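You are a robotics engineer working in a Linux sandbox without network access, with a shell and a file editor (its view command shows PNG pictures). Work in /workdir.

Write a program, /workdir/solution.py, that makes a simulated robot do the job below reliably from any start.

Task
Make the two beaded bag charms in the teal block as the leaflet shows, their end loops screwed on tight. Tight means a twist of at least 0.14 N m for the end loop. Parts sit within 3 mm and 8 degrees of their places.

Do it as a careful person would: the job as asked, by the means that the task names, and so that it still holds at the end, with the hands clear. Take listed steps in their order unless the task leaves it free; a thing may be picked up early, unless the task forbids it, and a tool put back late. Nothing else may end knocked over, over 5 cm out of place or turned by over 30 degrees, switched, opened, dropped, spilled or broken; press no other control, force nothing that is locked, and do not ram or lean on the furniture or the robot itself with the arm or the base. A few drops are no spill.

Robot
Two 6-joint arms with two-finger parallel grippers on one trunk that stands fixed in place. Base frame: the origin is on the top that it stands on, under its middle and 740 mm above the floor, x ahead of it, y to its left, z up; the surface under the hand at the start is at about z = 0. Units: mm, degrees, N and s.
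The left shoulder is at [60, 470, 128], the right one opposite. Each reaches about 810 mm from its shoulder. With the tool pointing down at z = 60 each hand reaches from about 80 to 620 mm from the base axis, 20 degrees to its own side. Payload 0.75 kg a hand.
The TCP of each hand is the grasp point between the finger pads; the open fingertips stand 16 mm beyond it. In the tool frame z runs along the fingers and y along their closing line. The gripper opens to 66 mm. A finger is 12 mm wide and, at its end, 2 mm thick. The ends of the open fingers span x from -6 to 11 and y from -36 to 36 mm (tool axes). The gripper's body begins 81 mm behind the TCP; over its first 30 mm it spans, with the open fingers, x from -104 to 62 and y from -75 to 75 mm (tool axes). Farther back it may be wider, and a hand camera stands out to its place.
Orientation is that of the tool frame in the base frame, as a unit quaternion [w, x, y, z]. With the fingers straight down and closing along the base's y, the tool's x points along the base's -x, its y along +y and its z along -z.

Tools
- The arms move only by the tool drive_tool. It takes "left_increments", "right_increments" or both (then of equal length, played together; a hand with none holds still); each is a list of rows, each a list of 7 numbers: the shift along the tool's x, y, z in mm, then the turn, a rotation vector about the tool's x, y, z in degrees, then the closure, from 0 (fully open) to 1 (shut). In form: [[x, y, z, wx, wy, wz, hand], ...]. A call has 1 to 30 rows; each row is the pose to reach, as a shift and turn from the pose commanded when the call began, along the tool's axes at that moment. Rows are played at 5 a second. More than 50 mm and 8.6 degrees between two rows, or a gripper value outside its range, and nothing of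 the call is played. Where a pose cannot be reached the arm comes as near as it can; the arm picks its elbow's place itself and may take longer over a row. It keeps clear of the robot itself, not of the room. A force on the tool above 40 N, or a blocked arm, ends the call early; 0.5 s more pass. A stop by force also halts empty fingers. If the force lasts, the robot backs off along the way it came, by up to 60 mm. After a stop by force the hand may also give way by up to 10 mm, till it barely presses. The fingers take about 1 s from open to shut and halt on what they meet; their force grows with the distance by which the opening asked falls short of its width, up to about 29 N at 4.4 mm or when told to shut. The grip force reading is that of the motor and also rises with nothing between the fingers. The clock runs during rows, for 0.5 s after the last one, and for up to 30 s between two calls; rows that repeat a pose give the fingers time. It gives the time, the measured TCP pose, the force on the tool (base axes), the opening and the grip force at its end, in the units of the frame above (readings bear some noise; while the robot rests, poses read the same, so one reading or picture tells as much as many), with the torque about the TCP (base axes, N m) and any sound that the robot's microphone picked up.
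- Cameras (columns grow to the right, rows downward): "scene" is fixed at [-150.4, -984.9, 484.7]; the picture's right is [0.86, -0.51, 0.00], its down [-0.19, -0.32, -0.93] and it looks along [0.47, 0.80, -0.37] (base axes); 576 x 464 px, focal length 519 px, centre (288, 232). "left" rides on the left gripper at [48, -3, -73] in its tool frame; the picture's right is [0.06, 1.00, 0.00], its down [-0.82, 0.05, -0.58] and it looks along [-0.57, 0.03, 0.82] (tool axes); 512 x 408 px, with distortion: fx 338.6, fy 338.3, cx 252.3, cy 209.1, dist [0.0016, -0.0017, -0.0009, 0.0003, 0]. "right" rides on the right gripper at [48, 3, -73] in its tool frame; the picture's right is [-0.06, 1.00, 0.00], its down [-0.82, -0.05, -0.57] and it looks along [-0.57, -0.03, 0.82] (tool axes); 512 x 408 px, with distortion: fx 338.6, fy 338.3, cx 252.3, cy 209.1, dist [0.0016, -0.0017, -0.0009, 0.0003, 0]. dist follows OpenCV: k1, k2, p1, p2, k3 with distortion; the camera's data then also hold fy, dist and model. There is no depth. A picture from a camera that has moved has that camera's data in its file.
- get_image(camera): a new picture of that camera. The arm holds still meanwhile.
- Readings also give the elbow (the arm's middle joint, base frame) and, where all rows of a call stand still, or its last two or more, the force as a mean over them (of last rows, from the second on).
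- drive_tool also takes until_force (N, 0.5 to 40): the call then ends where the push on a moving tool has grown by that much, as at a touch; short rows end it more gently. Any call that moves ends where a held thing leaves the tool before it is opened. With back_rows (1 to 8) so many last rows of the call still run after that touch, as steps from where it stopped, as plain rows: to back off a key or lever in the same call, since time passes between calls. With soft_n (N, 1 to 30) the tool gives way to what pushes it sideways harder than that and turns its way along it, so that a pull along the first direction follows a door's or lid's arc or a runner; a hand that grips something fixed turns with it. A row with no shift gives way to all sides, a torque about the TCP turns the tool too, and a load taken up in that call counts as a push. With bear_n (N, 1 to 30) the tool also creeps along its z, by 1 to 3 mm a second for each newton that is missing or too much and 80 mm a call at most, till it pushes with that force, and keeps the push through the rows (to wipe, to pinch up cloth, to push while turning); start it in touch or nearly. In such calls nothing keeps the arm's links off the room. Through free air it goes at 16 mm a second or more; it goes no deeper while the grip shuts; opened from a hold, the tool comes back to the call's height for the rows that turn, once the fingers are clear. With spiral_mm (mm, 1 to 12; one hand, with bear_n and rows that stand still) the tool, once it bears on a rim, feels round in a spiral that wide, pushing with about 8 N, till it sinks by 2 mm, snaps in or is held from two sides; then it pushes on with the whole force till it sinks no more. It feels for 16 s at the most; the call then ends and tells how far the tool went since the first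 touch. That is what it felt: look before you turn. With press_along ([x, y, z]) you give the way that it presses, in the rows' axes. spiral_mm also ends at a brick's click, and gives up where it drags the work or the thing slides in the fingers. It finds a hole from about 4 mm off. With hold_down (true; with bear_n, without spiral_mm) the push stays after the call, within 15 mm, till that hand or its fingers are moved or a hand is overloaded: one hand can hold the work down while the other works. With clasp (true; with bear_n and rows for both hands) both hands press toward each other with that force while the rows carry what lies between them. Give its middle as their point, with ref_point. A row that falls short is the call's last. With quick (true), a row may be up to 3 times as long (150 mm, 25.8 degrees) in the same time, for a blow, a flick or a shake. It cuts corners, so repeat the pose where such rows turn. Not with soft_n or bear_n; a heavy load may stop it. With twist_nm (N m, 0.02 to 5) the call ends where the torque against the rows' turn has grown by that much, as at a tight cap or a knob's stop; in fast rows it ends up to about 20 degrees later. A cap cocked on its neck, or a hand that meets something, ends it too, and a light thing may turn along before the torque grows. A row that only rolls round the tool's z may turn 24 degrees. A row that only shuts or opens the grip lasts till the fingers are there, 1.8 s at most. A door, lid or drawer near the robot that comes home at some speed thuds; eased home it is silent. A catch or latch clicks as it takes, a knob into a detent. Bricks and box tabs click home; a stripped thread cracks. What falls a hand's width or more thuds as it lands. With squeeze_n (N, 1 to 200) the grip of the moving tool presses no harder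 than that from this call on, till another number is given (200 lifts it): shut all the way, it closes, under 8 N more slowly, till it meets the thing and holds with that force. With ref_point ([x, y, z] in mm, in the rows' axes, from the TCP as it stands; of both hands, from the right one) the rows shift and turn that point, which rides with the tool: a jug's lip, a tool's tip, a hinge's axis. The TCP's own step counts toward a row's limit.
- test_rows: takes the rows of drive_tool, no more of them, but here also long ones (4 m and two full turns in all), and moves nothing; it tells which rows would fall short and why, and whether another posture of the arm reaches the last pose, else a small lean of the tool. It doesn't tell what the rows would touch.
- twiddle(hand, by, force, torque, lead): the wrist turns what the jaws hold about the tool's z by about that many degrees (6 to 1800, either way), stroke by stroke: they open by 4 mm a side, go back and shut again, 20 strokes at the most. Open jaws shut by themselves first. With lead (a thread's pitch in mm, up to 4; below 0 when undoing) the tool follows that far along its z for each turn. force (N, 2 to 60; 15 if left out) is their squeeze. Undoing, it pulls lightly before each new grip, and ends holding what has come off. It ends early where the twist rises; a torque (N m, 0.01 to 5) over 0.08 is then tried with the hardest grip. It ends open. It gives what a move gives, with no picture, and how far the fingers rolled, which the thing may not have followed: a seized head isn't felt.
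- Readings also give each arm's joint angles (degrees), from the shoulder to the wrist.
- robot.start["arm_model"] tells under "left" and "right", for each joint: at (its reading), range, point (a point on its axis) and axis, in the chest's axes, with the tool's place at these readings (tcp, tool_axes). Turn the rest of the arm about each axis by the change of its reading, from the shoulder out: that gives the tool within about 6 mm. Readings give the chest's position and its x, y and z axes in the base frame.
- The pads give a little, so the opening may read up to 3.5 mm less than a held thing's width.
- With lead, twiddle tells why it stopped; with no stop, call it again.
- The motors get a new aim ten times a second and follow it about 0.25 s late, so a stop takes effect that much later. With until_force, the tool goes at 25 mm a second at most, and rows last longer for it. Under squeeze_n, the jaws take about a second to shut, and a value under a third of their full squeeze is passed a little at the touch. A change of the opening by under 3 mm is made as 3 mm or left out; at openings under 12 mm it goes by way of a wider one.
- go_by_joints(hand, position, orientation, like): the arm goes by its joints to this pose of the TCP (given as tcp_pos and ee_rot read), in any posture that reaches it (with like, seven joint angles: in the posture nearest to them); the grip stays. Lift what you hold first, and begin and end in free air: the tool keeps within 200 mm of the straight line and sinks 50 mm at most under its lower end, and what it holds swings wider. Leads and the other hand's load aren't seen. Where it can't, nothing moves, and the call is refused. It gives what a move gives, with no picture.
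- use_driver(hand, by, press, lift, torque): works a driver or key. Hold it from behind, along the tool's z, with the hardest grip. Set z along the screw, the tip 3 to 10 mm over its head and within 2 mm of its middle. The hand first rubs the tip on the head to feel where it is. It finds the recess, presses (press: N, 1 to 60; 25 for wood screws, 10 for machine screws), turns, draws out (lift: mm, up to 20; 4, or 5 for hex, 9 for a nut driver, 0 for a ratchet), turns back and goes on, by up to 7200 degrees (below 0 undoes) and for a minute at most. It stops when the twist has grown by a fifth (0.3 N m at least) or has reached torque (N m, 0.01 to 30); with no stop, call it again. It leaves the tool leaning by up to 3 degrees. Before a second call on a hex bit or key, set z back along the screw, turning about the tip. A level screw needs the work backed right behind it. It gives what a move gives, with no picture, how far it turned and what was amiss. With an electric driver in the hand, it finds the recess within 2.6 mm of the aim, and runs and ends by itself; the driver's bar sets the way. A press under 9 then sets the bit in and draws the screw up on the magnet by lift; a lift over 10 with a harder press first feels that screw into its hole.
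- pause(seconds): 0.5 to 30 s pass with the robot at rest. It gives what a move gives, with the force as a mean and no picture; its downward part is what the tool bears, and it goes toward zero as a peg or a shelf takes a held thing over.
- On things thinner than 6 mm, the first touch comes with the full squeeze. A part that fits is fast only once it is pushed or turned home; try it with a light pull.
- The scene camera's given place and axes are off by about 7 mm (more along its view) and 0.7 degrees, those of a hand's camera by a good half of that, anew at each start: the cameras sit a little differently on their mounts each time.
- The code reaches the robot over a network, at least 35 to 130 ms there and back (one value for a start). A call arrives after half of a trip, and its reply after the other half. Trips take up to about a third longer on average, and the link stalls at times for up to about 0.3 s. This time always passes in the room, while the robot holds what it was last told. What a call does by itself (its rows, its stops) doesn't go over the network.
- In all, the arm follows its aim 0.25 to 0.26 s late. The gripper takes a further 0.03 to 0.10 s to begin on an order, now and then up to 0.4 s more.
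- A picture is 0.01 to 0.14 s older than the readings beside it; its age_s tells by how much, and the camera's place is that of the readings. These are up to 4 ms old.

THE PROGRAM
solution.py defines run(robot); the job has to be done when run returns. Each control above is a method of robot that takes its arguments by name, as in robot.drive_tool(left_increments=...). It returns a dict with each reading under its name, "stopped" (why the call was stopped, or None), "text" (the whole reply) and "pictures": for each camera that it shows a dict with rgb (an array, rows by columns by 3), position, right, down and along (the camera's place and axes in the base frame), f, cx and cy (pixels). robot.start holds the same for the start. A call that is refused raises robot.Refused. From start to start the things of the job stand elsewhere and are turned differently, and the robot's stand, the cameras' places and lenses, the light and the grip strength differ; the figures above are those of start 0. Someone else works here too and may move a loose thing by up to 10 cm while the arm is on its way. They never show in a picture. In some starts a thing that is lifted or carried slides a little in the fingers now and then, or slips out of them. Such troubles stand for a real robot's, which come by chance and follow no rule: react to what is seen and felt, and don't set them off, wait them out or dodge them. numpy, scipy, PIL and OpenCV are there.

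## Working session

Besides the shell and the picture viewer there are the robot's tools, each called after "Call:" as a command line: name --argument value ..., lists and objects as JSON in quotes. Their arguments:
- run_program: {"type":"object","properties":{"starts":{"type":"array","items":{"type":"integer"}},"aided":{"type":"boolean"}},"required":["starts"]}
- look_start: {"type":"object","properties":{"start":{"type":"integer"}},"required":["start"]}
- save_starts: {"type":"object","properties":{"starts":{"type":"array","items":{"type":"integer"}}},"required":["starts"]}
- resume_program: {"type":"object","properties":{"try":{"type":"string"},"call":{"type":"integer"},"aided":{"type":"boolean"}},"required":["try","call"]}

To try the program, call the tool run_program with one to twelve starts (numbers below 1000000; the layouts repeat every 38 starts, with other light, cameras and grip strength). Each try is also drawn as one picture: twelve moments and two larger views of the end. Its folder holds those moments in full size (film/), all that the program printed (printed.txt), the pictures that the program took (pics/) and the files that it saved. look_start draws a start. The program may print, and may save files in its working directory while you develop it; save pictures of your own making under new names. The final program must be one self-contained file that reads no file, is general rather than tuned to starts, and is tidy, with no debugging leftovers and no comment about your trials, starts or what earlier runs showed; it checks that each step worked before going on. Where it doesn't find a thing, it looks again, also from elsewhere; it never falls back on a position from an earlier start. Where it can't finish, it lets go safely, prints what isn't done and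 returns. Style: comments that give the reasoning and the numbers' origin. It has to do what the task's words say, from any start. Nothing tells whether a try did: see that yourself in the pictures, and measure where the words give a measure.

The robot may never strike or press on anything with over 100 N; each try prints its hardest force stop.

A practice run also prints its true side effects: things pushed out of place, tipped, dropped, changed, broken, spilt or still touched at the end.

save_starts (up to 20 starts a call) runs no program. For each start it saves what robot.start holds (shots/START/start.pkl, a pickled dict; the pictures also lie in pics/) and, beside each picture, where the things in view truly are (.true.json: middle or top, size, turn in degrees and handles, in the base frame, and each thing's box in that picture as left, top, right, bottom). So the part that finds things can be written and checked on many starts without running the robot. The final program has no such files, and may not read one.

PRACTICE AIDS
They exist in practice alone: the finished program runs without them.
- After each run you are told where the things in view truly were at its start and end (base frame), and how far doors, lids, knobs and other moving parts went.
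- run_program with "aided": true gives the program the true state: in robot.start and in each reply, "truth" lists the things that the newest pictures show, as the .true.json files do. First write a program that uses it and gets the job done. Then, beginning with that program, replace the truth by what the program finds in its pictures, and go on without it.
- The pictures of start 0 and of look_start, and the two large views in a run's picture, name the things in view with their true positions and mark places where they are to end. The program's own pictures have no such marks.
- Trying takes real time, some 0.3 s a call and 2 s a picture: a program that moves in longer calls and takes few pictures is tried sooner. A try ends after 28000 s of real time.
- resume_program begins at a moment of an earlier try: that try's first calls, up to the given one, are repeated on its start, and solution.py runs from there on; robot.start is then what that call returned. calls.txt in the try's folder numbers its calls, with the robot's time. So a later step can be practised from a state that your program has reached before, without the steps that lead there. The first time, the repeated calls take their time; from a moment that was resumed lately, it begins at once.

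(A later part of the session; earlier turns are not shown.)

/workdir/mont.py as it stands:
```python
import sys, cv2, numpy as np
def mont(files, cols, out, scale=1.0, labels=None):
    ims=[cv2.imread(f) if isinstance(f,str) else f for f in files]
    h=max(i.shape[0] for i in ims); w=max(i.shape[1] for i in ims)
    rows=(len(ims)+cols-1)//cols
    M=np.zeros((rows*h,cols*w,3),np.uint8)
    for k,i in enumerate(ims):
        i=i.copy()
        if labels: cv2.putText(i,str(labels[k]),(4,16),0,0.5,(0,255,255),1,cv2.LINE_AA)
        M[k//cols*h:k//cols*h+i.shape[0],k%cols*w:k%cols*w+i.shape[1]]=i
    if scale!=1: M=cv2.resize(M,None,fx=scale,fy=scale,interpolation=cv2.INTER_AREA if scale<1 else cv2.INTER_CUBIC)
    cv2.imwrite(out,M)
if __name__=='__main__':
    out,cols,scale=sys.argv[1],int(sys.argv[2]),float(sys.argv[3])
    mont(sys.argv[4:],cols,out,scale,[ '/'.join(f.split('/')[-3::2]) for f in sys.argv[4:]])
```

```bash
cd /workdir; cat src/d_parts.py src/e_room.py src/f_find.py
```

```text
# --------------------------------------------------------------- the parts

def revolve(profile, count=48):
    """Points on a solid of revolution, from (radius, height) pairs."""
    angles = np.linspace(0, 2 * np.pi, count, endpoint=False)
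    return np.array([[r * np.cos(a), r * np.sin(a), z] for r, z in profile for a in angles])


def balls(centres, radius):
    """Obstacles are rows of balls: x, y, z and radius."""
    centres = np.reshape(centres, (-1, 3))
    return np.column_stack([centres, np.broadcast_to(radius, len(centres))])


def ring_of(count):
    angles = np.linspace(0, 2 * np.pi, count, endpoint=False)
    return np.column_stack([np.cos(angles), np.sin(angles), 0 * angles])


def rim(solid, eye, count):
    """Outline of a convex solid seen from `eye`: points on it and outward directions."""
    sight = unit(solid.mean(0) - eye)
    across = unit(np.cross(sight, np.eye(3)[np.argmin(np.abs(sight))]))
    plane = np.array([across, np.cross(sight, across)])
    depth = (solid - eye) @ sight
    flat = (solid - eye) @ plane.T / depth[:, None]
    hull = cv2.convexHull((1000 * flat).astype(np.float32), returnPoints=False).ravel()
    hull = np.append(hull, hull[0])
    run = np.r_[0, np.cumsum(np.linalg.norm(np.diff(flat[hull], axis=0), axis=1))]

    def along(values, shift):
        at = (np.arange(count) + shift) / count * run[-1] % run[-1]
        return np.column_stack([np.interp(at, run, column) for column in values[hull].T])

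    outward = unit(along(flat, 0.4) - along(flat, -0.4))[:, ::-1] * [1, -1]
    return along(solid, 0), outward @ plane


def behind(points, eye, centres, radius):
    """Which points are hidden from `eye` by balls about the centres."""
    rays = unit(points - eye)
    along = rays @ (centres - eye).T
    aside = np.sum((centres - eye) ** 2, 1) - along ** 2
    return np.any((aside < radius ** 2) & (along < np.linalg.norm(points - eye, axis=1)[:, None] - 1), axis=1)


def near_arc(eye, count):
    """Level directions within 70 degrees of the way to the eye."""
    return np.array([heading(bearing(eye) + angle) for angle in np.linspace(-70, 70, count)])


class Bead:
    """A bead; its own z runs along the hole, from its middle."""
    HOLE = 3.4                  # the radius at its countersunk mouth
    period, grip_yaws, grip = 1, range(0, 360, 15), np.array([PAD_X, 0, 11.5])
    balls = balls([0, 0, 0], 11)

    def __init__(self, profile):
        self.width, self.height, self.face = 2 * profile[0][0], 2 * profile[-1][1], profile[-1][0]
        self.solid = revolve(profile + [(r, -z) for r, z in profile])

    def edges(self, eye):
        points, outward = rim(self.solid, eye, 48)
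        if abs(eye[2]) < 0.35 * norm(eye):
            return points, outward
        hole, arc, face = ring_of(12), near_arc(eye, 7), Z * np.sign(eye[2]) * self.height / 2
        return np.vstack([points, face + hole * self.HOLE, face + arc * self.face]), np.vstack([outward, -hole, arc])


class Bar:
    """A charm bar; its own z runs up the rod, from the middle of the foot, a cube with chamfers."""
    width, height = 20.0, 20.0
    ROD, TIP = 2.0, 89.0
    # The fingers take the top 7 mm of the foot, so that they stay above the block when it is seated.
    period, grip_yaws, grip = 90, range(0, 360, 90), np.array([PAD_X, 0, TIP_Z + 3])
    balls = np.vstack([balls([0, 0, 0], 14), balls(np.linspace(Z * 16, Z * 87, 10), 3)])
    solid = np.array(list(itertools.product((-10, 10), repeat=3)), float)
    end = revolve([(ROD, TIP - 6), (ROD, TIP - 0.8), (ROD - 0.7, TIP)], 24)

    def rod_edges(self, eye, heights):
        side = unit(np.cross(Z, eye))
        outward = np.repeat([side, -side], len(heights), axis=0)
        end, end_outward = rim(self.end, eye, 20)
        top = end[:, 2] > self.TIP - 2
        return (np.vstack([outward * self.ROD + np.tile(heights, 2)[:, None] * Z, end[top]]),
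                np.vstack([outward, end_outward[top]]))

    def edges(self, eye):
        lines = []                                      # each from a point to a point, and its outward side
        for face in (X, Y, -X, -Y):
            across = np.cross(Z, face)
            if eye[2] > 10:
                lines.append((9.3 * (face - across) + 10 * Z, 9.3 * (face + across) + 10 * Z, face + Z))
            if eye @ face > 20:
                corners = [10.1 * (face + side * across) + 8.9 * up * Z for side, up in ((-1, -1), (1, -1), (1, 1), (-1, 1))]
                lines += zip(corners, np.roll(corners, -1, axis=0), face + np.array([-Z, across, Z, -across]))
        points, outward = self.rod_edges(eye, np.arange(14, self.TIP - 2, 6.0))
        for a, b, side in lines:
            normal = unit(np.cross(b - a, a - eye))
            points = np.vstack([points, np.linspace(a, b, 8)[1:-1]])
            outward = np.vstack([outward, np.tile(normal * np.sign(normal @ side), (6, 1))])
        return points, outward


class Rod(Bar):
    """The end of a standing bar, above any beads: a dull thread 10 mm long, whose flat top may glare."""

    def edges(self, eye):
        points, outward = self.rod_edges(eye, np.arange(self.TIP - 16, self.TIP - 2, 1.5))
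        top, arc = ring_of(10), near_arc(eye, 4)
        return (np.vstack([points, top * (self.ROD - 0.8) + Z * self.TIP, arc * self.ROD + Z * (self.TIP - 10)]),
                np.vstack([outward, top, arc]))


class Loop:
    """An end loop; its own z runs from the middle of the barrel to the ring, which lies in x-z."""
    width, height = 16.0, 12.0
    # The barrel sits firmest 22.5 degrees off the ring's plane, and near the axis that the wrist rolls about.
    period, grip_yaws, grip = 180, (22.5, -22.5, 157.5, -157.5), np.array([1.2, 0, 11.5])
    balls = balls([[0, 0, 0], [0, 0, 16.5]], 10)
    RING_Z, RING, WIRE = 16.5, 7.5, 1.7
    solid = revolve([(7.6, -6), (8, -5.5), (8, 6), (4, 9)])
    circle = ring_of(32)[:, [0, 2, 1]]

    def edges(self, eye):
        points, outward = rim(self.solid, eye, 36)
        # The crease between the barrel and its cone shows on the side toward the eye.
        crease = ring_of(24)
        crease = crease[(crease @ eye > 12) & ((crease * 8 + Z * 6 - eye) @ Z < 0)]
        points = np.vstack([points, crease * 8 + Z * 6])
        outward = np.vstack([outward, unit(np.cross(np.cross(Z, crease), crease * 8 + Z * 6 - eye))])
        wire = Z * self.RING_Z + self.circle * self.RING
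        normal = unit(np.cross(np.cross(Y, self.circle), wire - eye))
        free = wire[:, 2] > 11
        points = np.vstack([points, (wire + normal * self.WIRE)[free], (wire - normal * self.WIRE)[free]])
        outward = np.vstack([outward, normal[free], -normal[free]])
        shown = ~(behind(points, eye, wire, self.WIRE - 0.15) | behind(points, eye, np.array([[0, 0, 0.0]]), 7.0))
        return points[shown], outward[shown]


# Half profiles (radius, height above the middle), measured in close pictures.
ROUND = Bead([(10.8, 0), (10.45, 3), (9.2, 5.5), (7.75, 7.5), (6.65, 9)])
FLAT = Bead([(10.15, 0), (9.9, 2), (9.4, 3.5), (8.5, 4.5)])
LONG = Bead([(8.5, 0), (8.35, 4), (7.8, 7.5), (6.95, 10)])
FACETED = Bead([(10.6, 0), (10.6, 2.7), (6.7, 7.5)])
BAR, LOOP = Bar(), Loop()
SHAPES = {"red": ROUND, "blue": ROUND, "gold": FLAT, "black": FLAT, "white": LONG, "yellow": LONG,
          "pink": FACETED, "green": FACETED, "bar": BAR, "loop": LOOP, "rod": Rod()}


# Their colours as the hand cameras show them: medians over many views and lights.
COLOURS = {"red": (190, 35, 35), "blue": (44, 76, 172), "gold": (195, 152, 70), "black": (50, 46, 42),
           "white": (185, 170, 152), "yellow": (185, 145, 25), "pink": (225, 110, 152), "green": (45, 140, 80),
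           "bar": (150, 142, 132), "loop": (155, 148, 138)}
PALE = ("white", "bar", "loop")


def lying(yaw, tilt=90):
    """Axes of a part whose own z is tipped toward `yaw`, with its own x level."""
    return turn(Z * (yaw + 90)) @ turn(X * tilt)


class Part:
    """A thing of some kind, with the place and axes of its shape."""

    def __init__(self, kind, place, axes):
        self.kind, self.shape = kind, SHAPES[kind]
        self.place, self.axes = np.array(place, float), axes

    @classmethod
    def resting(cls, kind, spot, axes, floor=0.0):
        return cls(kind, at_height(spot, floor - np.min(SHAPES[kind].solid @ axes[2])), axes)

    def settled(self):
        """The part as it rests on the table when it is let go just above it: upright or on its side."""
        axis = self.axes[:, 2]
        level = Z * np.sign(axis[2]) if self.tilt() < 35 else unit(at_height(axis, 0))
        return Part.resting(self.kind, self.place, swing(axis, level) @ self.axes)

    def carried(self, p, R):
        """A part that is given in the axes of a tool with this pose, in the base frame."""
        return Part(self.kind, p + R @ self.place, R @ self.axes)

    def relative(self, p, R):
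        return Part(self.kind, R.T @ (self.place - p), R.T @ self.axes)

    def tilt(self):
        """Degrees from upright; a bead is the same either way up."""
        up = abs(self.axes[2, 2]) if isinstance(self.shape, Bead) else self.axes[2, 2]
        return float(np.degrees(np.arccos(np.clip(up, -1, 1))))

    def balls(self):
        return balls(self.place + self.shape.balls[:, :3] @ self.axes.T, self.shape.balls[:, 3])

    def edges(self, view):
        points, outward = self.shape.edges((view.place - self.place) @ self.axes)
        return points @ self.axes.T, outward @ self.axes.T

    def off_colour(self, view):
        """How far the part's colour in the view is from its kind's.

        Glare may whiten all but a quarter of a part; a pale one has to be pale nearly all over.
        """
        outline = rim(self.shape.solid, (view.place - self.place) @ self.axes, 16)[0] @ self.axes.T
        pixels = view.project(self.place + outline * np.array([0.55, 0.7, 0.82])[:, None, None])
        ratios = np.log((sample(view.rgb, pixels)[view.shows(pixels)] + 15) / (np.array(COLOURS[self.kind]) + 15))
        if not len(ratios):
            return 0.0
        brightness = ratios.mean(1, keepdims=True)
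        return np.percentile(np.linalg.norm(ratios - 0.8 * brightness, axis=1), 65 if self.kind in PALE else 25)

    def fit(self, view, reaches, spread, frame=np.eye(3)):
        """Move the part until its edges lie on the picture's.

        `spread` tells how far it may shift (mm) and turn (degrees) along the axes
        of `frame`. Gives the share of the edges that found their match.
        """
        place, axes, x = self.place, self.axes, np.zeros(6)
        for reach in reaches:
            self.place, self.axes = place + frame @ x[:3], turn(frame @ x[3:]) @ axes
            points, outward = self.edges(view)
            pixels = view.project(self.place + points)
            normals = unit(view.project(self.place + points + 0.2 * outward) - pixels)
            seen = view.shows(pixels, 1)
            offsets = np.arange(-reach - 1.5, reach + 1.6, 0.5)
            colours = view.profiles(pixels, normals, offsets)
            step = np.linalg.norm(colours[:, 4:] - colours[:, :-4], axis=2) / (colours[:, 2:-2].mean(2) + 40)
            shift, strength = peak(step * np.exp(-0.25 * (offsets[2:-2] / reach) ** 2), offsets[2:-2])
            good = seen & (strength > 0.06)
            if good.sum() < 8:
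                return 0.0
            edges, own = (pixels + shift[:, None] * normals)[good], points[good] @ self.axes

            def residuals(x):
                moved = place + frame @ x[:3] + own @ (turn(frame @ x[3:]) @ axes).T
                return np.sum((view.project(moved) - edges) * normals[good], 1)

            x, _ = robust_fit(residuals, x, lambda x: x / np.array(spread), max(0.5, reach / 5), rounds=3)
        self.place, self.axes = place + frame @ x[:3], turn(frame @ x[3:]) @ axes
        return float(np.sum(np.abs(residuals(x)) < 1.0) / max(seen.sum(), 0.5 * len(seen)))


# ------------------------------------------------------------ keeping clear

# Boxes round the hand (low and high corners, tool axes), traced in scene pictures:
# the fingers' rail, the camera, the housing opposite it, and the motor with the wrist.
BODY = np.array([[[-36, -75, -100], [26, 75, -75]], [[38, -16, -96], [63, 16, -69]],
                 [[-108, -23, -137], [-60, 23, -92]], [[-60, -32, -230], [40, 32, -96]]], float)
# The same for a finger, slice by slice, and its carriage; y counts from the pad.
SLICES = np.array([[[-5, 0, 6], [12, 6, 16]], [[-7, 0, -9], [16, 12, 6]], [[-12, 0, -27], [21, 18, -9]],
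                   [[-20, 0, -45], [27, 26, -27]], [[-30, 0, -75], [30, 42, -45]]], float)
CORNERS = np.array([corner for box in BODY for corner in itertools.product(*box.T)])
FOREARM_RADIUS = 35.0


def gaps(obstacles, points):
    """Distance from each point to the nearest obstacle."""
    return np.array([np.min(np.linalg.norm(obstacles[:, :3] - p, axis=1) - obstacles[:, 3]) for p in points])


def robot_balls():
    """The trunk with its pole, which leans back, and each arm's plate and turret."""
    found = [balls([[0, 0, 10], [0, 0, 50]], 58), balls(np.linspace([0, 0, 90], [-110, 0, 450], 12), 36)]
    for shoulder in SHOULDER.values():
        found.append(balls(at_height(shoulder, 5) + ring_of(24) * 88, 18))
        found.append(balls([at_height(shoulder, z) for z in (30, 60, 100)], [76, 76, 66]))
    return np.vstack(found)


def block_balls(block):
    """The block and the screwed-down tab at each of its ends."""
    body = [[x, y, 13] for x in (-24, 0, 24) for y in np.linspace(-64, 64, 13)]
    tabs = [[0, y, -3] for y in (-88, 88)]
    return np.vstack([balls(block_points(block, body), 13), balls(block_points(block, tabs), 14)])


def clearance(side, q, width, obstacles):
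    """Least gap in mm between the obstacles or the table and the hand or forearm."""
    p, R, places, _ = forward(side, q)
    finger = SLICES + Y * width / 2
    boxes = np.concatenate([BODY, finger, finger * [1, -1, 1]])
    local = (obstacles[:, :3] - p) @ R
    near = np.linalg.norm(local + Z * 100, axis=1) < obstacles[:, 3] + 200
    outside = np.abs(local[near, None] - boxes.mean(1)) - np.ptp(boxes, axis=1) / 2
    hand = np.linalg.norm(np.maximum(outside, 0), axis=2) + np.minimum(outside.max(2), 0) - obstacles[near, 3:]
    elbow, forearm = places[2], places[4] - places[2]
    share = np.clip((obstacles[:, :3] - elbow) @ forearm / (forearm @ forearm), 0, 1)
    arm = np.linalg.norm(obstacles[:, :3] - elbow - share[:, None] * forearm, axis=1) - obstacles[:, 3]
    return min(hand.min(initial=99), arm.min() - FOREARM_RADIUS, p[2] + (CORNERS @ R[2]).min())


# ------------------------------------------------------------ finding things

# A plan of all the table that the arms reach: rows run along x, columns along y.
PLAN_STEP, PLAN_ORIGIN, PLAN_HEIGHT = 2.0, np.array([-100.0, -680.0]), 8.0
PLAN = np.stack([*(np.indices((420, 680)) * PLAN_STEP + PLAN_ORIGIN[:, None, None]),
                 np.full((420, 680), PLAN_HEIGHT)], axis=-1).astype(np.float32)
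FAINT = 0.022               # change of colour per mm, as a share of the brightness, that half counts as an edge


def blur(image, sigma):
    return cv2.GaussianBlur(image, (0, 0), sigma)


def edge_field(rgb, step):
    """Strength (0 to 1) of the edge at each pixel, and its direction as a doubled angle."""
    level = np.log(rgb + 25)
    gx, gy = (cv2.Sobel(level, -1, *order, scale=1 / (8 * step)) for order in ((1, 0), (0, 1)))
    xx, yy, xy = (gx * gx).mean(2), (gy * gy).mean(2), (gx * gy).mean(2)
    return np.dstack([xx + yy, xx - yy, 2 * xy]) / (xx + yy + FAINT ** 2)[..., None]


class Plan:
    """For each spot of the table, how much it looks like paper and like a small thing in the views so far."""

    def __init__(self, views=()):
        self.views = []
        self.votes, self.weights = np.zeros((2, 2) + PLAN.shape[:2])
        for view in views:
            self.add(view)

    def add(self, view):
        self.views.append(view)
        pixels, distance = view.project(PLAN), np.linalg.norm(PLAN - view.place, axis=2)
        shown = view.shows(pixels) & (distance < min(2 * view.place[2], 650))
        rgb = sample(view.rgb, pixels)
        r, g, b = np.moveaxis(rgb + 1, -1, 0)
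        # Wood is tan. The mats are grey and 0.9 to 1.2 times as bright, paper 1.2 to 1.9 times.
        # Other colours are things or print, and have no vote.
        wood = shown & (np.abs(b / r - 0.56) < 0.12) & (np.abs(g / r - 0.8) < 0.1)
        brightness = g / (np.median(g[wood]) if wood.any() else 140)
        grey = (np.abs(b / r - 0.92) < 0.16) & (brightness > 0.75)
        paper = grey * np.clip((brightness - 1.12) / 0.25, 0, 1)
        # A small thing has edges in all directions; grain or a mat's rim has them in one.
        field = blur(edge_field(rgb, PLAN_STEP) * shown[..., None], 7 / PLAN_STEP)
        weight = ndimage.binary_erosion(shown, iterations=4) * (300 / distance) ** 2
        weights = np.array([weight * (wood | grey), weight])
        self.votes += weights * [paper, field[..., 0] - np.hypot(field[..., 1], field[..., 2])]
        self.weights += weights

    def paper(self):
        return blur(self.votes[0], 2) / (blur(self.weights[0], 2) + 1e-3) > 0.45

    def spots(self):
        """Places that look like a small thing, the likeliest first. Parts reach 0.4 to 0.7."""
        likeness = blur(self.votes[1] / (self.weights[1] + 1e-3), 3)
        tops = (likeness > 0.28) & (likeness == ndimage.maximum_filter(likeness, 11))
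        return PLAN[tops][np.argsort(-likeness[tops])].astype(float)


BOARD_HEIGHT, BOARD_DEPTH, BOARD_SLOPE = 265.0, 193.0, 0.5      # the leaflet's and the card's stands lean 27 degrees


def find_boards(paper):
    """Balls that fill the stands whose lower edges bound the paper toward the robot."""
    mask = ndimage.binary_opening(ndimage.binary_closing(paper, np.ones((15, 15))), iterations=5)
    found = [np.zeros((0, 4))]
    edges = []  # DEV
    for contour in cv2.findContours(mask.astype(np.uint8), cv2.RETR_EXTERNAL, cv2.CHAIN_APPROX_NONE)[0]:
        corners = cv2.approxPolyDP(contour, 4, True)[:, 0, ::-1] * PLAN_STEP + PLAN_ORIGIN
        for a, b in zip(corners, np.roll(corners, -1, axis=0)):
            a, b = at_height(a, 0), at_height(b, 0)
            back = unit(np.cross(Z, b - a))
            if norm(b - a) > 70 and back[0] > 0.68 and cv2.contourArea(contour) > 1500:
                edges.append((a, b))  # DEV
                front = np.linspace(a, b, int(norm(b - a) / 18) + 2)
                for z in np.arange(10, BOARD_HEIGHT, 18):
                    found += [balls(front + Z * z + back * depth, 14)
                              for depth in np.arange(BOARD_SLOPE * z + 13, BOARD_DEPTH - z / 6, 36)]
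    find_boards.edges = edges  # DEV
    return np.vstack(found)


class Patch:
    """The edges round a spot in one view, enlarged to a fixed scale, for trying shapes on them."""
    HALF = 140

    def __init__(self, view, spot, scale=1.25):
        self.view, self.middle, self.scale, self.zoom = view, view.project(spot), scale, scale / view.scale(spot)
        pixels = (np.indices((2 * self.HALF,) * 2).T - self.HALF) / self.zoom + self.middle
        rgb = sample(blur(view.rgb, 0.5 / self.zoom) if self.zoom < 0.8 else view.rgb, pixels)
        field = edge_field(rgb, 0.8)
        # An edge point scores up to 0.7 on an edge of its own direction and loses 0.3 without one.
        field[..., 0] = -0.3
        self.field = blur(field * view.shows(pixels)[..., None], 0.7).astype(np.float32).reshape(-1, 3)

    def match(self, part, reach, toll=0.0):
        """The best score of the part's edges within `reach` mm, and the pixel of its place there.

        A shift by the whole reach costs `toll` points.
        """
        points, outward = part.edges(self.view)
        pixels = self.view.project(part.place + points)
        nx, ny = unit(self.view.project(part.place + points + 0.2 * outward) - pixels).T
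        at = np.round((pixels - self.middle) * self.zoom).astype(int)
        spacing = np.sort(np.linalg.norm(pixels[:, None] - pixels, axis=2), axis=1)[:, 1:3].mean(1)
        lengths = spacing * self.zoom / self.scale * (np.abs(at).max(1) < self.HALF - reach * self.scale - 1)
        steps = int(reach * self.scale)
        shifts = np.indices((2 * steps + 1,) * 2).reshape(2, -1).T - steps
        index = ((at + self.HALF) @ [1, 2 * self.HALF] + (shifts @ [1, 2 * self.HALF])[:, None]) % len(self.field)
        pattern = np.column_stack([np.ones_like(nx), nx * nx - ny * ny, 2 * nx * ny]) * lengths[:, None]
        scores = self.field[index].reshape(len(shifts), -1) @ pattern.ravel()
        scores -= toll * np.sum(shifts ** 2, 1) / steps ** 2
        return scores.max(), self.view.project(part.place) + shifts[scores.argmax()] / self.zoom


def postures(shape, fallen):
    """The ways that a shape may rest: as it is laid out, or any way after a fall."""
    upright = [turn(Z * yaw) for yaw in range(0, shape.period, 10)]
    if isinstance(shape, Bead):
        tipped = [lying(yaw, tilt) for tilt, full in ((30, 360), (60, 360), (90, 180)) for yaw in range(0, full, 20)]
    else:
        tipped = [lying(yaw) for yaw in range(0, 360, 4 if shape is BAR else 12)]
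    return upright + tipped if fallen else tipped if shape is LOOP else upright


def recognise(views, spot, kinds, fallen=False, reach=8, floor=0.0):
    """The part that best explains a spot in these views, its score, and its pixel in each view.

    The score is roughly 0.6 for each mm of matching edge: 25 to 80 for a part, under 12 for clutter.
    """
    patches, best = [Patch(view, spot) for view in views], (-np.inf, None, None)
    for shape in {SHAPES[kind] for kind in kinds}:
        alike = [kind for kind in kinds if SHAPES[kind] is shape]
        # A lying loop's middle is halfway between its barrel and its ring.
        trials = [Part.resting(alike[0], spot - axes[:, 2] * 9 * (shape is LOOP), axes, floor)
                  for axes in postures(shape, fallen)]
        matches = [[patch.match(trial, reach) for patch in patches] for trial in trials]
        scores = [np.mean([m[0] for m in row]) - 2 * (fallen and trial.tilt() > 0) for row, trial in zip(matches, trials)]
        trial, pixels = trials[np.argmax(scores)], [m[1] for m in matches[np.argmax(scores)]]
        places = [view.on_level(pixel, trial.place[2]) for view, pixel in zip(views, pixels)]
        for kind in alike:
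            off = np.median([Part(kind, place, trial.axes).off_colour(view) for view, place in zip(views, places)])
            score = max(scores) - 70 * max(off - 0.2, 0)
            if score > best[0]:
                best = score, Part(kind, np.median(places, axis=0), trial.axes), pixels
    return best
```

```bash
cd /workdir; cat src/g_cell.py; cat dev.py; cat off.py; cat k.py
```

```text
# ------------------------------------------------- getting about and looking

LOOKOUT = 310.0             # a height at which the fingers pass over the stands
TABLE = np.array([[x, y, PLAN_HEIGHT] for x in range(-60, 660, 25) for y in range(-600, 601, 25)])


class GiveUp(Exception):
    """The job cannot go on."""


class Cell:
    """The two arms and what is known of their surroundings."""

    def __init__(self, robot):
        self.link = Link(robot)
        self.arms = [Arm(self.link, side) for side in SHOULDER]
        self.active = None                          # the arm that is not parked
        self.block, self.fixed = None, robot_balls()
        self.loose, self.stacks = [], {name: [] for name in SOCKET_Y}
        self.views = []                             # those that the calibration rests on

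    def obstacles(self, but=None):
        parts = self.loose + self.stacks["left"] + self.stacks["right"]
        return np.vstack([self.fixed] + [part.balls() for part in parts if part is not but])

    def travel(self, arm, p, R, hold=1):
        """Go to a pose by the lowest route that keeps well clear, with the other arm parked."""
        if self.active not in (None, arm):
            self.park(self.active)
        self.active = arm
        obstacles, width = self.obstacles(), max(arm.read("width"), OPENING * (1 - arm.closure))
        start, goal = arm.joints() + arm.offsets, inverse(arm.side, p, R)

        def lifted(q, height):
            place, axes = forward(arm.side, q)[:2]
            if place[2] > height - 10:
                return q
            return np.clip(inverse(arm.side, at_height(place, height), axes), LOWEST, HIGHEST)

        def risk(route):
            # A degree of a joint moves the hand's farthest corner by about these mm.
            steps = [q for a, b in zip(route, route[1:])
                     for q in np.linspace(a, b, int(np.abs(b - a) @ [8, 8, 6, 3, 3, 2] / 20) + 1, endpoint=False)]
            return sum(max(35 - clearance(arm.side, q, width, obstacles), 0) ** 3 for q in steps)

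        routes = [[start, lifted(start, height), lifted(goal, height), goal] for height in (0, 110, 170, 240, LOOKOUT)]
        route = routes[np.argmin([risk(route) + 3000 * i for i, route in enumerate(routes)])]
        for before, q in zip(route, route[1:]):
            if q is not before:
                arm.glide(q - arm.offsets, hold=hold if q is goal else 0)

    def park(self, arm):
        side = np.sign(SHOULDER[arm.side][1])
        self.travel(arm, np.array([250, side * 430, LOOKOUT]), facing(-side * 15), hold=0)
        self.active = None

    def look_from(self, arm, p, R):
        self.travel(arm, p, R, hold=2)
        return arm.look()

    def lookouts(self, arm):
        """High poses of an arm, each with its joint angles and the table spots that it shows."""
        found, side = [], np.sign(SHOULDER[arm.side][1])
        for x, y, yaw in itertools.product((130, 220, 310, 400, 490), (20, 140, 260, 380, 500), range(0, 360, 45)):
            p, R = np.array([x, side * y, LOOKOUT]), facing(yaw, 8)
            q = inverse(arm.side, p, R)
            if (slack(q) > 3 and norm((p - SHOULDER[arm.side])[:2]) > 190
                    and clearance(arm.side, q, OPENING, robot_balls()) > 45):
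                camera = p + R @ arm.mount[0], R @ arm.mount[1]
                distance = np.linalg.norm(TABLE - camera[0], axis=1)
                shown = arm.lens.shows(arm.lens.project(TABLE, camera), 22) & (distance < 600)
                found.append((arm, p, R, q, shown * np.minimum(450 / distance, 1)))
        return found

    def scan(self, arms, interest):
        """Views from the lookouts that show the most of what is still of interest, one by one."""
        options = [option for arm in arms for option in self.lookouts(arm)]
        while options:
            effort = [np.abs(q - arm.joints()).max() + 200 * (arm is not self.active) for arm, _, _, q, _ in options]
            gains = np.array([option[4] for option in options]) @ interest
            arm, p, R, _, shown = options.pop(np.argmax(gains / (600 + np.array(effort))))
            arm.closure = 0.0
            interest *= 1 - 0.7 * shown
            yield self.look_from(arm, p, R)

    def aim_camera(self, arm, target, R, distance, row):
        """The TCP place at which the target shows at this distance, on this row of the picture."""
        ray = unit(np.array([0, (row - arm.lens.centre[1]) / arm.lens.focal[1], 1]))
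        return target - R @ (arm.mount[0] + arm.mount[1] @ ray * distance)

    def recalibrate(self, marks=()):
        """Calibrate, find the block afresh in every view that can show it, and calibrate again."""
        self.block = calibrate(self.arms, self.views, self.block, marks)
        for view in self.views:
            view.sighting = None
            if view.scale(at_height(self.block, BLOCK_TOP)) > 0.55:
                sight_block(view, self.block, (14, 8, 4, 2, 2))
        self.block = calibrate(self.arms, self.views, self.block, marks)
        note("calibration", self.block, sum(bool(v.sighting) for v in self.views), len(marks), np.abs(calibrate.fit.fun).max())  # DEV

    def survey(self):
        """Find the block, calibrate both arms on it, and find the stands."""
        for arm in self.arms:
            p, R = arm.pose()
            arm.line(at_height(p, LOOKOUT), R, hold=0)
            self.park(arm)
            arm.anchor()
        interest = np.exp(-np.linalg.norm((TABLE[:, :2] - [270, -40]) / [350, 480], axis=1) ** 4)
        guesses = []
        for arm in self.arms:
            own = interest * np.clip(0.6 + TABLE[:, 1] * np.sign(SHOULDER[arm.side][1]) / 400, 0.1, 1)
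            views = []
            for view in self.scan([arm], own):
                views.append(view)
                guess = rough_block(view)
                if guess is not None:
                    sight_block(view, guess, (20, 12, 8, 4, 2, 2))
                    guesses += [guess] * bool(view.sighting)
                if len(views) >= 5:
                    if any(view.sighting for view in views):
                        break
                    middle = np.median(guesses, axis=0)[:2] if guesses else [270, -40]
                    own += np.exp(-np.linalg.norm((TABLE[:, :2] - middle) / (90 if guesses else 200), axis=1) ** 2)
                if len(views) == 20:
                    raise GiveUp("the teal block was not found")
            arm.fingertips = see_fingertips(views)
            self.views += views
        self.block = np.median(guesses, axis=0)
        self.recalibrate()
        self.note_fixed(Plan(self.views))
        for arm in self.arms[::-1]:
            self.study_block(arm)
            arm.fingertips = see_fingertips([view for view in self.views if view.arm is arm])
        self.recalibrate()

    def note_fixed(self, plan):
        self.fixed = np.vstack([robot_balls(), block_balls(self.block), find_boards(plan.paper())])

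    def study_block(self, arm):
        """Four close views of the block with the wrist turned and bent in different ways."""
        middle, side = at_height(self.block, BLOCK_TOP), np.sign(SHOULDER[arm.side][1])
        outward, taken = bearing(middle - SHOULDER[arm.side]), 0
        for yaw, lean, distance in ((-90, 0, 225), (-40, 25, 240), (0, 0, 215), (60, 0, 230), (-45, 5, 220),
                                    (30, 25, 240), (-15, 15, 290), (0, 35, 260), (20, 10, 260)):
            R = facing(outward + side * yaw, lean)
            p = self.aim_camera(arm, middle, R, distance, 125)
            q = inverse(arm.side, p, R)
            if taken < 4 and slack(q) > 0 and clearance(arm.side, q, OPENING, self.fixed) > 30:
                # Until the parts are known, the fingers stay above the height of a standing bar.
                self.views.append(self.look_from(arm, at_height(p, max(p[2], 145)), R))
                taken += 1

    def identify(self, plan, wanted, near, radius, fallen, least):
        """Move the wanted kinds that show in `least` views of the plan to the loose parts; gives their marks."""
        found, known = [], self.obstacles()
        for spot in plan.spots():
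            beyond = norm((spot - near)[:2]) - radius
            views = [v for v in plan.views if v.scale(spot) > 0.5 and v.shows(v.project(spot), 16 * v.scale(spot))]
            if beyond < 120 and len(views) >= least and gaps(known, [spot])[0] > 6:
                views = sorted(views, key=lambda view: -view.scale(spot))[:8]
                score, part, _ = recognise(views[:5], spot, set(wanted), fallen)
                found.append((score - 0.2 * max(beyond, 0), part, views))
        marks = []
        for score, part, views in sorted(found, key=lambda entry: -entry[0]):
            if score > 16 and part.kind in wanted and gaps(self.obstacles(), [part.place])[0] > 2:
                note("found", part.kind, part.place, round(part.tilt()), round(score), len(views))  # DEV
                wanted.remove(part.kind)
                self.loose.append(part)
                matches = [(view, *Patch(view, part.place).match(part, 6)) for view in views]
                marks.append((part, [(view, pixel) for view, own, pixel in matches if own > 0.5 * score]))
        return marks

    def search(self, wanted, near, radius, fallen, views=(), most=16):
        """Look round `near`, then ever farther, until all the wanted kinds are among the loose parts."""
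        plan, marks = Plan(views), []
        distance = np.linalg.norm((TABLE - near)[:, :2], axis=1)
        interest = (np.exp(-(distance / radius) ** 4) + 0.03 * np.exp(-distance / 300)) * (gaps(self.fixed, TABLE) > 8)
        for view in views:
            interest *= 1 - 0.7 * view.shows(view.project(TABLE), 22) * (np.linalg.norm(TABLE - view.place, axis=1) < 600)
        scan = self.scan(self.arms, interest)
        for count in range(most + 1):
            if count:
                plan.add(next(scan))
            if not fallen:
                self.note_fixed(plan)
            if count % 2 == 0 and plan.views:
                marks += self.identify(plan, wanted, near, radius + 25 * count * fallen, fallen, 2 if count < 8 else 1)
            if not wanted:
                break
        return plan.views, marks

    def take_stock(self, kinds):
        """Find all the parts, and refine the calibration with them, over the whole table."""
        wanted = list(kinds)
        self.views, marks = self.search(wanted, at_height(self.block, 0), 430, False, self.views)
        self.recalibrate([(part.place[2], rays) for part, rays in marks if len(rays) > 1])
        self.note_fixed(Plan(self.views))
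        for part, rays in marks:
            if rays:
                part.place = np.mean([view.on_level(pixel, part.place[2]) for view, pixel in rays], axis=0)

# ---- dev helpers
import pickle, time, traceback, os
np.set_printoptions(precision=1, suppress=True, linewidth=200)
CALLS=[0]; KEPT=[]; NOTES=[]; JOB=[]; RAW={}; STATES={}; TRACE=[]
RESUME=None
_call=Link.call
def _logged(self,name,**a):
    r=_call(self,name,**a); CALLS[0]+=1
    if name=='get_image': RAW['last']=(r['pictures'][a['camera']],r.get('truth'),CALLS[0])
    else: TRACE.append((CALLS[0],name,{k:v for k,v in r.items() if k not in('pictures','text','truth')},[(x.aim) for x in JOB[0].arms]))
    return r
Link.call=_logged
_look=Arm.look
def _look2(self):
    v=_look(self); v.raw=RAW['last']; RAW.setdefault('all',[]).append(v); return v
Arm.look=_look2
def note(*a):
    t=JOB[0].link.readings['t'] if JOB else 0
    NOTES.append(' '.join(map(str,(CALLS[0],'%.0f'%t)+a))); open('notes.txt','a').write(NOTES[-1]+'\n')
def keep(tag,view,part): KEPT.append((tag,view.raw[2],part.kind,part.place.copy(),part.axes.copy()))
def _p(p): return p and (p.kind,p.place.copy(),p.axes.copy())
def state(job):
    return dict(block=job.block,fixed=job.fixed,loose=[_p(p) for p in job.loose],stacks={n:[_p(p) for p in s] for n,s in job.stacks.items()},
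      active=job.active and job.active.side,arms=[dict(errors=a.errors,aim=a.aim,closure=a.closure,held=_p(a.held),fingertips=a.fingertips,open_width=a.open_width,given_mount=a.given_mount) for a in job.arms],
      tips={k:np.copy(v) for k,v in job.tips.items()})
def restore(job,S):
    job.block,job.fixed=S['block'],S['fixed']; job.loose=[Part(*p) for p in S['loose']]; job.stacks={n:[Part(*p) for p in s] for n,s in S['stacks'].items()}
    job.active=S['active'] and job.arms[S['active']=='right']; job.tips=dict(S['tips'])
    for a,d in zip(job.arms,S['arms']):
        a.__dict__.update({k:v for k,v in d.items() if k!='lag'}); a.held=d['held'] and Part(*d['held']); a.correct(a.errors); a.lens.width=a.open_width; a.lens.mask_fingers()
_put=Job.put
def _put2(self,kind,name):
    if len(self.stacks[name])>PATTERN[name].index(kind): return
    STATES[CALLS[0]]=state(self); note('== PUT',kind,name); _put(self,kind,name)
Job.put=_put2
def save(job):
    views=[dict(picture=v.raw[0],truth=v.raw[1],call=v.raw[2],q=v.q,side=v.arm.side,width=v.width) for v in RAW.get('all',[])]
    for v in views: v['picture']=dict(v['picture']); v['picture']['rgb']=cv2.imencode('.jpg',v['picture']['rgb'],[cv2.IMWRITE_JPEG_QUALITY,97,cv2.IMWRITE_JPEG_SAMPLING_FACTOR,cv2.IMWRITE_JPEG_SAMPLING_FACTOR_444])[1]
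    pickle.dump(dict(views=views,kept=KEPT,errors=[a.errors for a in job.arms],block=job.block,start=RAW.get('start') or job.link.robot.start,states=STATES,trace=TRACE,end=state(job)),open('log.pkl','wb'))
class _Rb:
    def __init__(s,robot,start): s._r=robot; s.start=start; s.Refused=robot.Refused
    def __getattr__(s,n): return getattr(s._r,n)
def run(robot):
    if RESUME:
        D=pickle.load(open(f'/workdir/runs/{RESUME[0]}/log.pkl','rb')); RAW['start']=D['start']
        job=Job(_Rb(robot,D['start'])); job.link.readings=robot.start; restore(job,D['states'][RESUME[1]]); CALLS[0]=RESUME[1]
        job.survey=lambda:None; job.take_stock=lambda k:None
    else: job=Job(robot)
    JOB.append(job)
    try: job.make_charms(); print('done',CALLS[0])
    except Exception as e: note(traceback.format_exc()); print('FAILED',repr(e))
    finally:
        print('troubles:',[n for n in NOTES if 'TROUBLE' in n]); save(job)
import glob,pickle,time,json,sys
for f in sorted(glob.glob('/workdir/src/[a-y]*.py')): exec(open(f).read())
np.set_printoptions(precision=2,suppress=True,linewidth=170)
from mont import mont
def load(run,start=0):
    D=pickle.load(open(f'runs/{run}/log.pkl','rb'))
    class Rb: pass
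    Rb.start=D.get('start') or pickle.load(open(f'shots/{start}/start.pkl','rb'))
    link=Link(Rb); arms={s:Arm(link,s) for s in('left','right')}
    for a,(o,m) in zip(arms.values(),D['cal']): a.offsets,a.mount=o,m
    V=[]
    for i,(n,k,r) in enumerate(D['log']):
        if 'left_tcp_pos' in r: link.readings=r
        if n=='get_image' and k['camera']!='scene':
            a=arms[k['camera']]; v=View(r['pictures'][a.side],a.joints()); a.locate(v); v.side=a.side; v.arm=a; v.width=a.read('width'); v.mask_fingers(); v.r=link.readings; v.truth=r.get('truth'); v.i=i; v.poses={s:b.pose() for s,b in arms.items()}; V.append(v)
    return D,arms,V
def bgr(v): return np.clip(v.rgb[...,::-1],0,255).astype(np.uint8).copy()
def ortho(v,o,a,b,ra,rb,k,grid=20,gamma=1):
    g=np.meshgrid(np.arange(*ra,1/k),np.arange(*rb,1/k)); P=o+g[0][...,None]*a+g[1][...,None]*b
    im=(255*(np.clip(sample(v.rgb,v.project(P))[...,::-1],0,255)/255)**gamma).astype(np.uint8).copy()
    for t in range(ra[0],ra[1],grid): x=int((t-ra[0])*k); cv2.line(im,(x,0),(x,12 if grid<10 else 9999),(0,255,0),1); cv2.putText(im,str(t),(x+2,22),0,0.4,(0,0,255))
    for t in range(rb[0],rb[1],grid): y=int((t-rb[0])*k); cv2.line(im,(0,y),(12 if grid<10 else 9999,y),(0,255,0),1); cv2.putText(im,str(t),(14,y+4),0,0.4,(0,0,255))
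    return im
def crop(v,part,half=22,size=300,draw=True):
    c=v.project(part.place); k=size/2/(half*v.scale(part.place))
    M=np.array([[k,0,size/2-k*c[0]],[0,k,size/2-k*c[1]]]); im=cv2.warpAffine(bgr(v),M,(size,size),flags=cv2.INTER_CUBIC)
    if draw:
        for u in (v.project(part.place+part.edges(v)[0])-c)*k+size/2: cv2.circle(im,(int(u[0]*4),int(u[1]*4)),5,(0,255,0) if part.kind!='green' else (0,0,255),-1,cv2.LINE_AA,2)
    return im
def loadcal(s):
    D,arms,V=load(f'015_start{s}'); A=list(arms.values()); E,b,T=pickle.load(open('tmp/cal15.pkl','rb'))[s]
    for a,e in zip(A,E): a.correct(e); a.fingertips=see_fingertips([v for v in V if v.arm is a])
    for v in V: v.arm.locate(v); v.mask_fingers()
    return A,V,b,T
def load2(run):
    """new log format -> job (calibrated), views by call number, D"""
    D=pickle.load(open(f'runs/{run}/log.pkl','rb'))
    class Rb: pass
    Rb.start=D['start']; job=Job(Rb); job.block=D['block']
    for a,e in zip(job.arms,D['errors']): a.correct(e); a.lens.mask_fingers()
    V={}
    for d in D['views']:
        pic=dict(d['picture']); pic['rgb']=cv2.imdecode(pic['rgb'],1)
        a=job.arms[d['side']=='right']; v=View(pic,d['q']); v.arm=a; v.width=d['width']; a.locate(v); v.mask_fingers(); v.truth=d['truth']; v.call=d['call']; V[d['call']]=v
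    return job,V,D
def note(*a): print(*a)
def keep(*a): pass
from off import *
run,tag=sys.argv[1:3]; kinds=sys.argv[3].split(',') if len(sys.argv)>3 and sys.argv[3]!='all' else None
half=float(sys.argv[4]) if len(sys.argv)>4 else 20; size=int(sys.argv[5]) if len(sys.argv)>5 else 300
ims=[];L=[]
for r in run.split(','):
  job,V,D=load2(r)
  for t,c,kind,p,A in D['kept']:
    if t in tag.split(',') and (not kinds or kind in kinds):
        part=Part(kind,p,A); v=V[c]
        if kind=='rod':
            cc=v.project(p+Z*86); k=size/2/(half*v.scale(p+Z*86)); M=np.array([[k,0,size/2-k*cc[0]],[0,k,size/2-k*cc[1]]]); im=cv2.warpAffine(bgr(v),M,(size,size),flags=cv2.INTER_CUBIC)
            for u in (v.project(part.place+part.edges(v)[0])-cc)*k+size/2: cv2.circle(im,(int(u[0]*4),int(u[1]*4)),5,(0,255,0),-1,cv2.LINE_AA,2)
        else: im=crop(v,part,half,size)
        ims.append(im); L.append(f'{c} {t} {kind}')
mont(ims,max(1,1500//size),'tmp/k.png',labels=L); print(len(ims))
```

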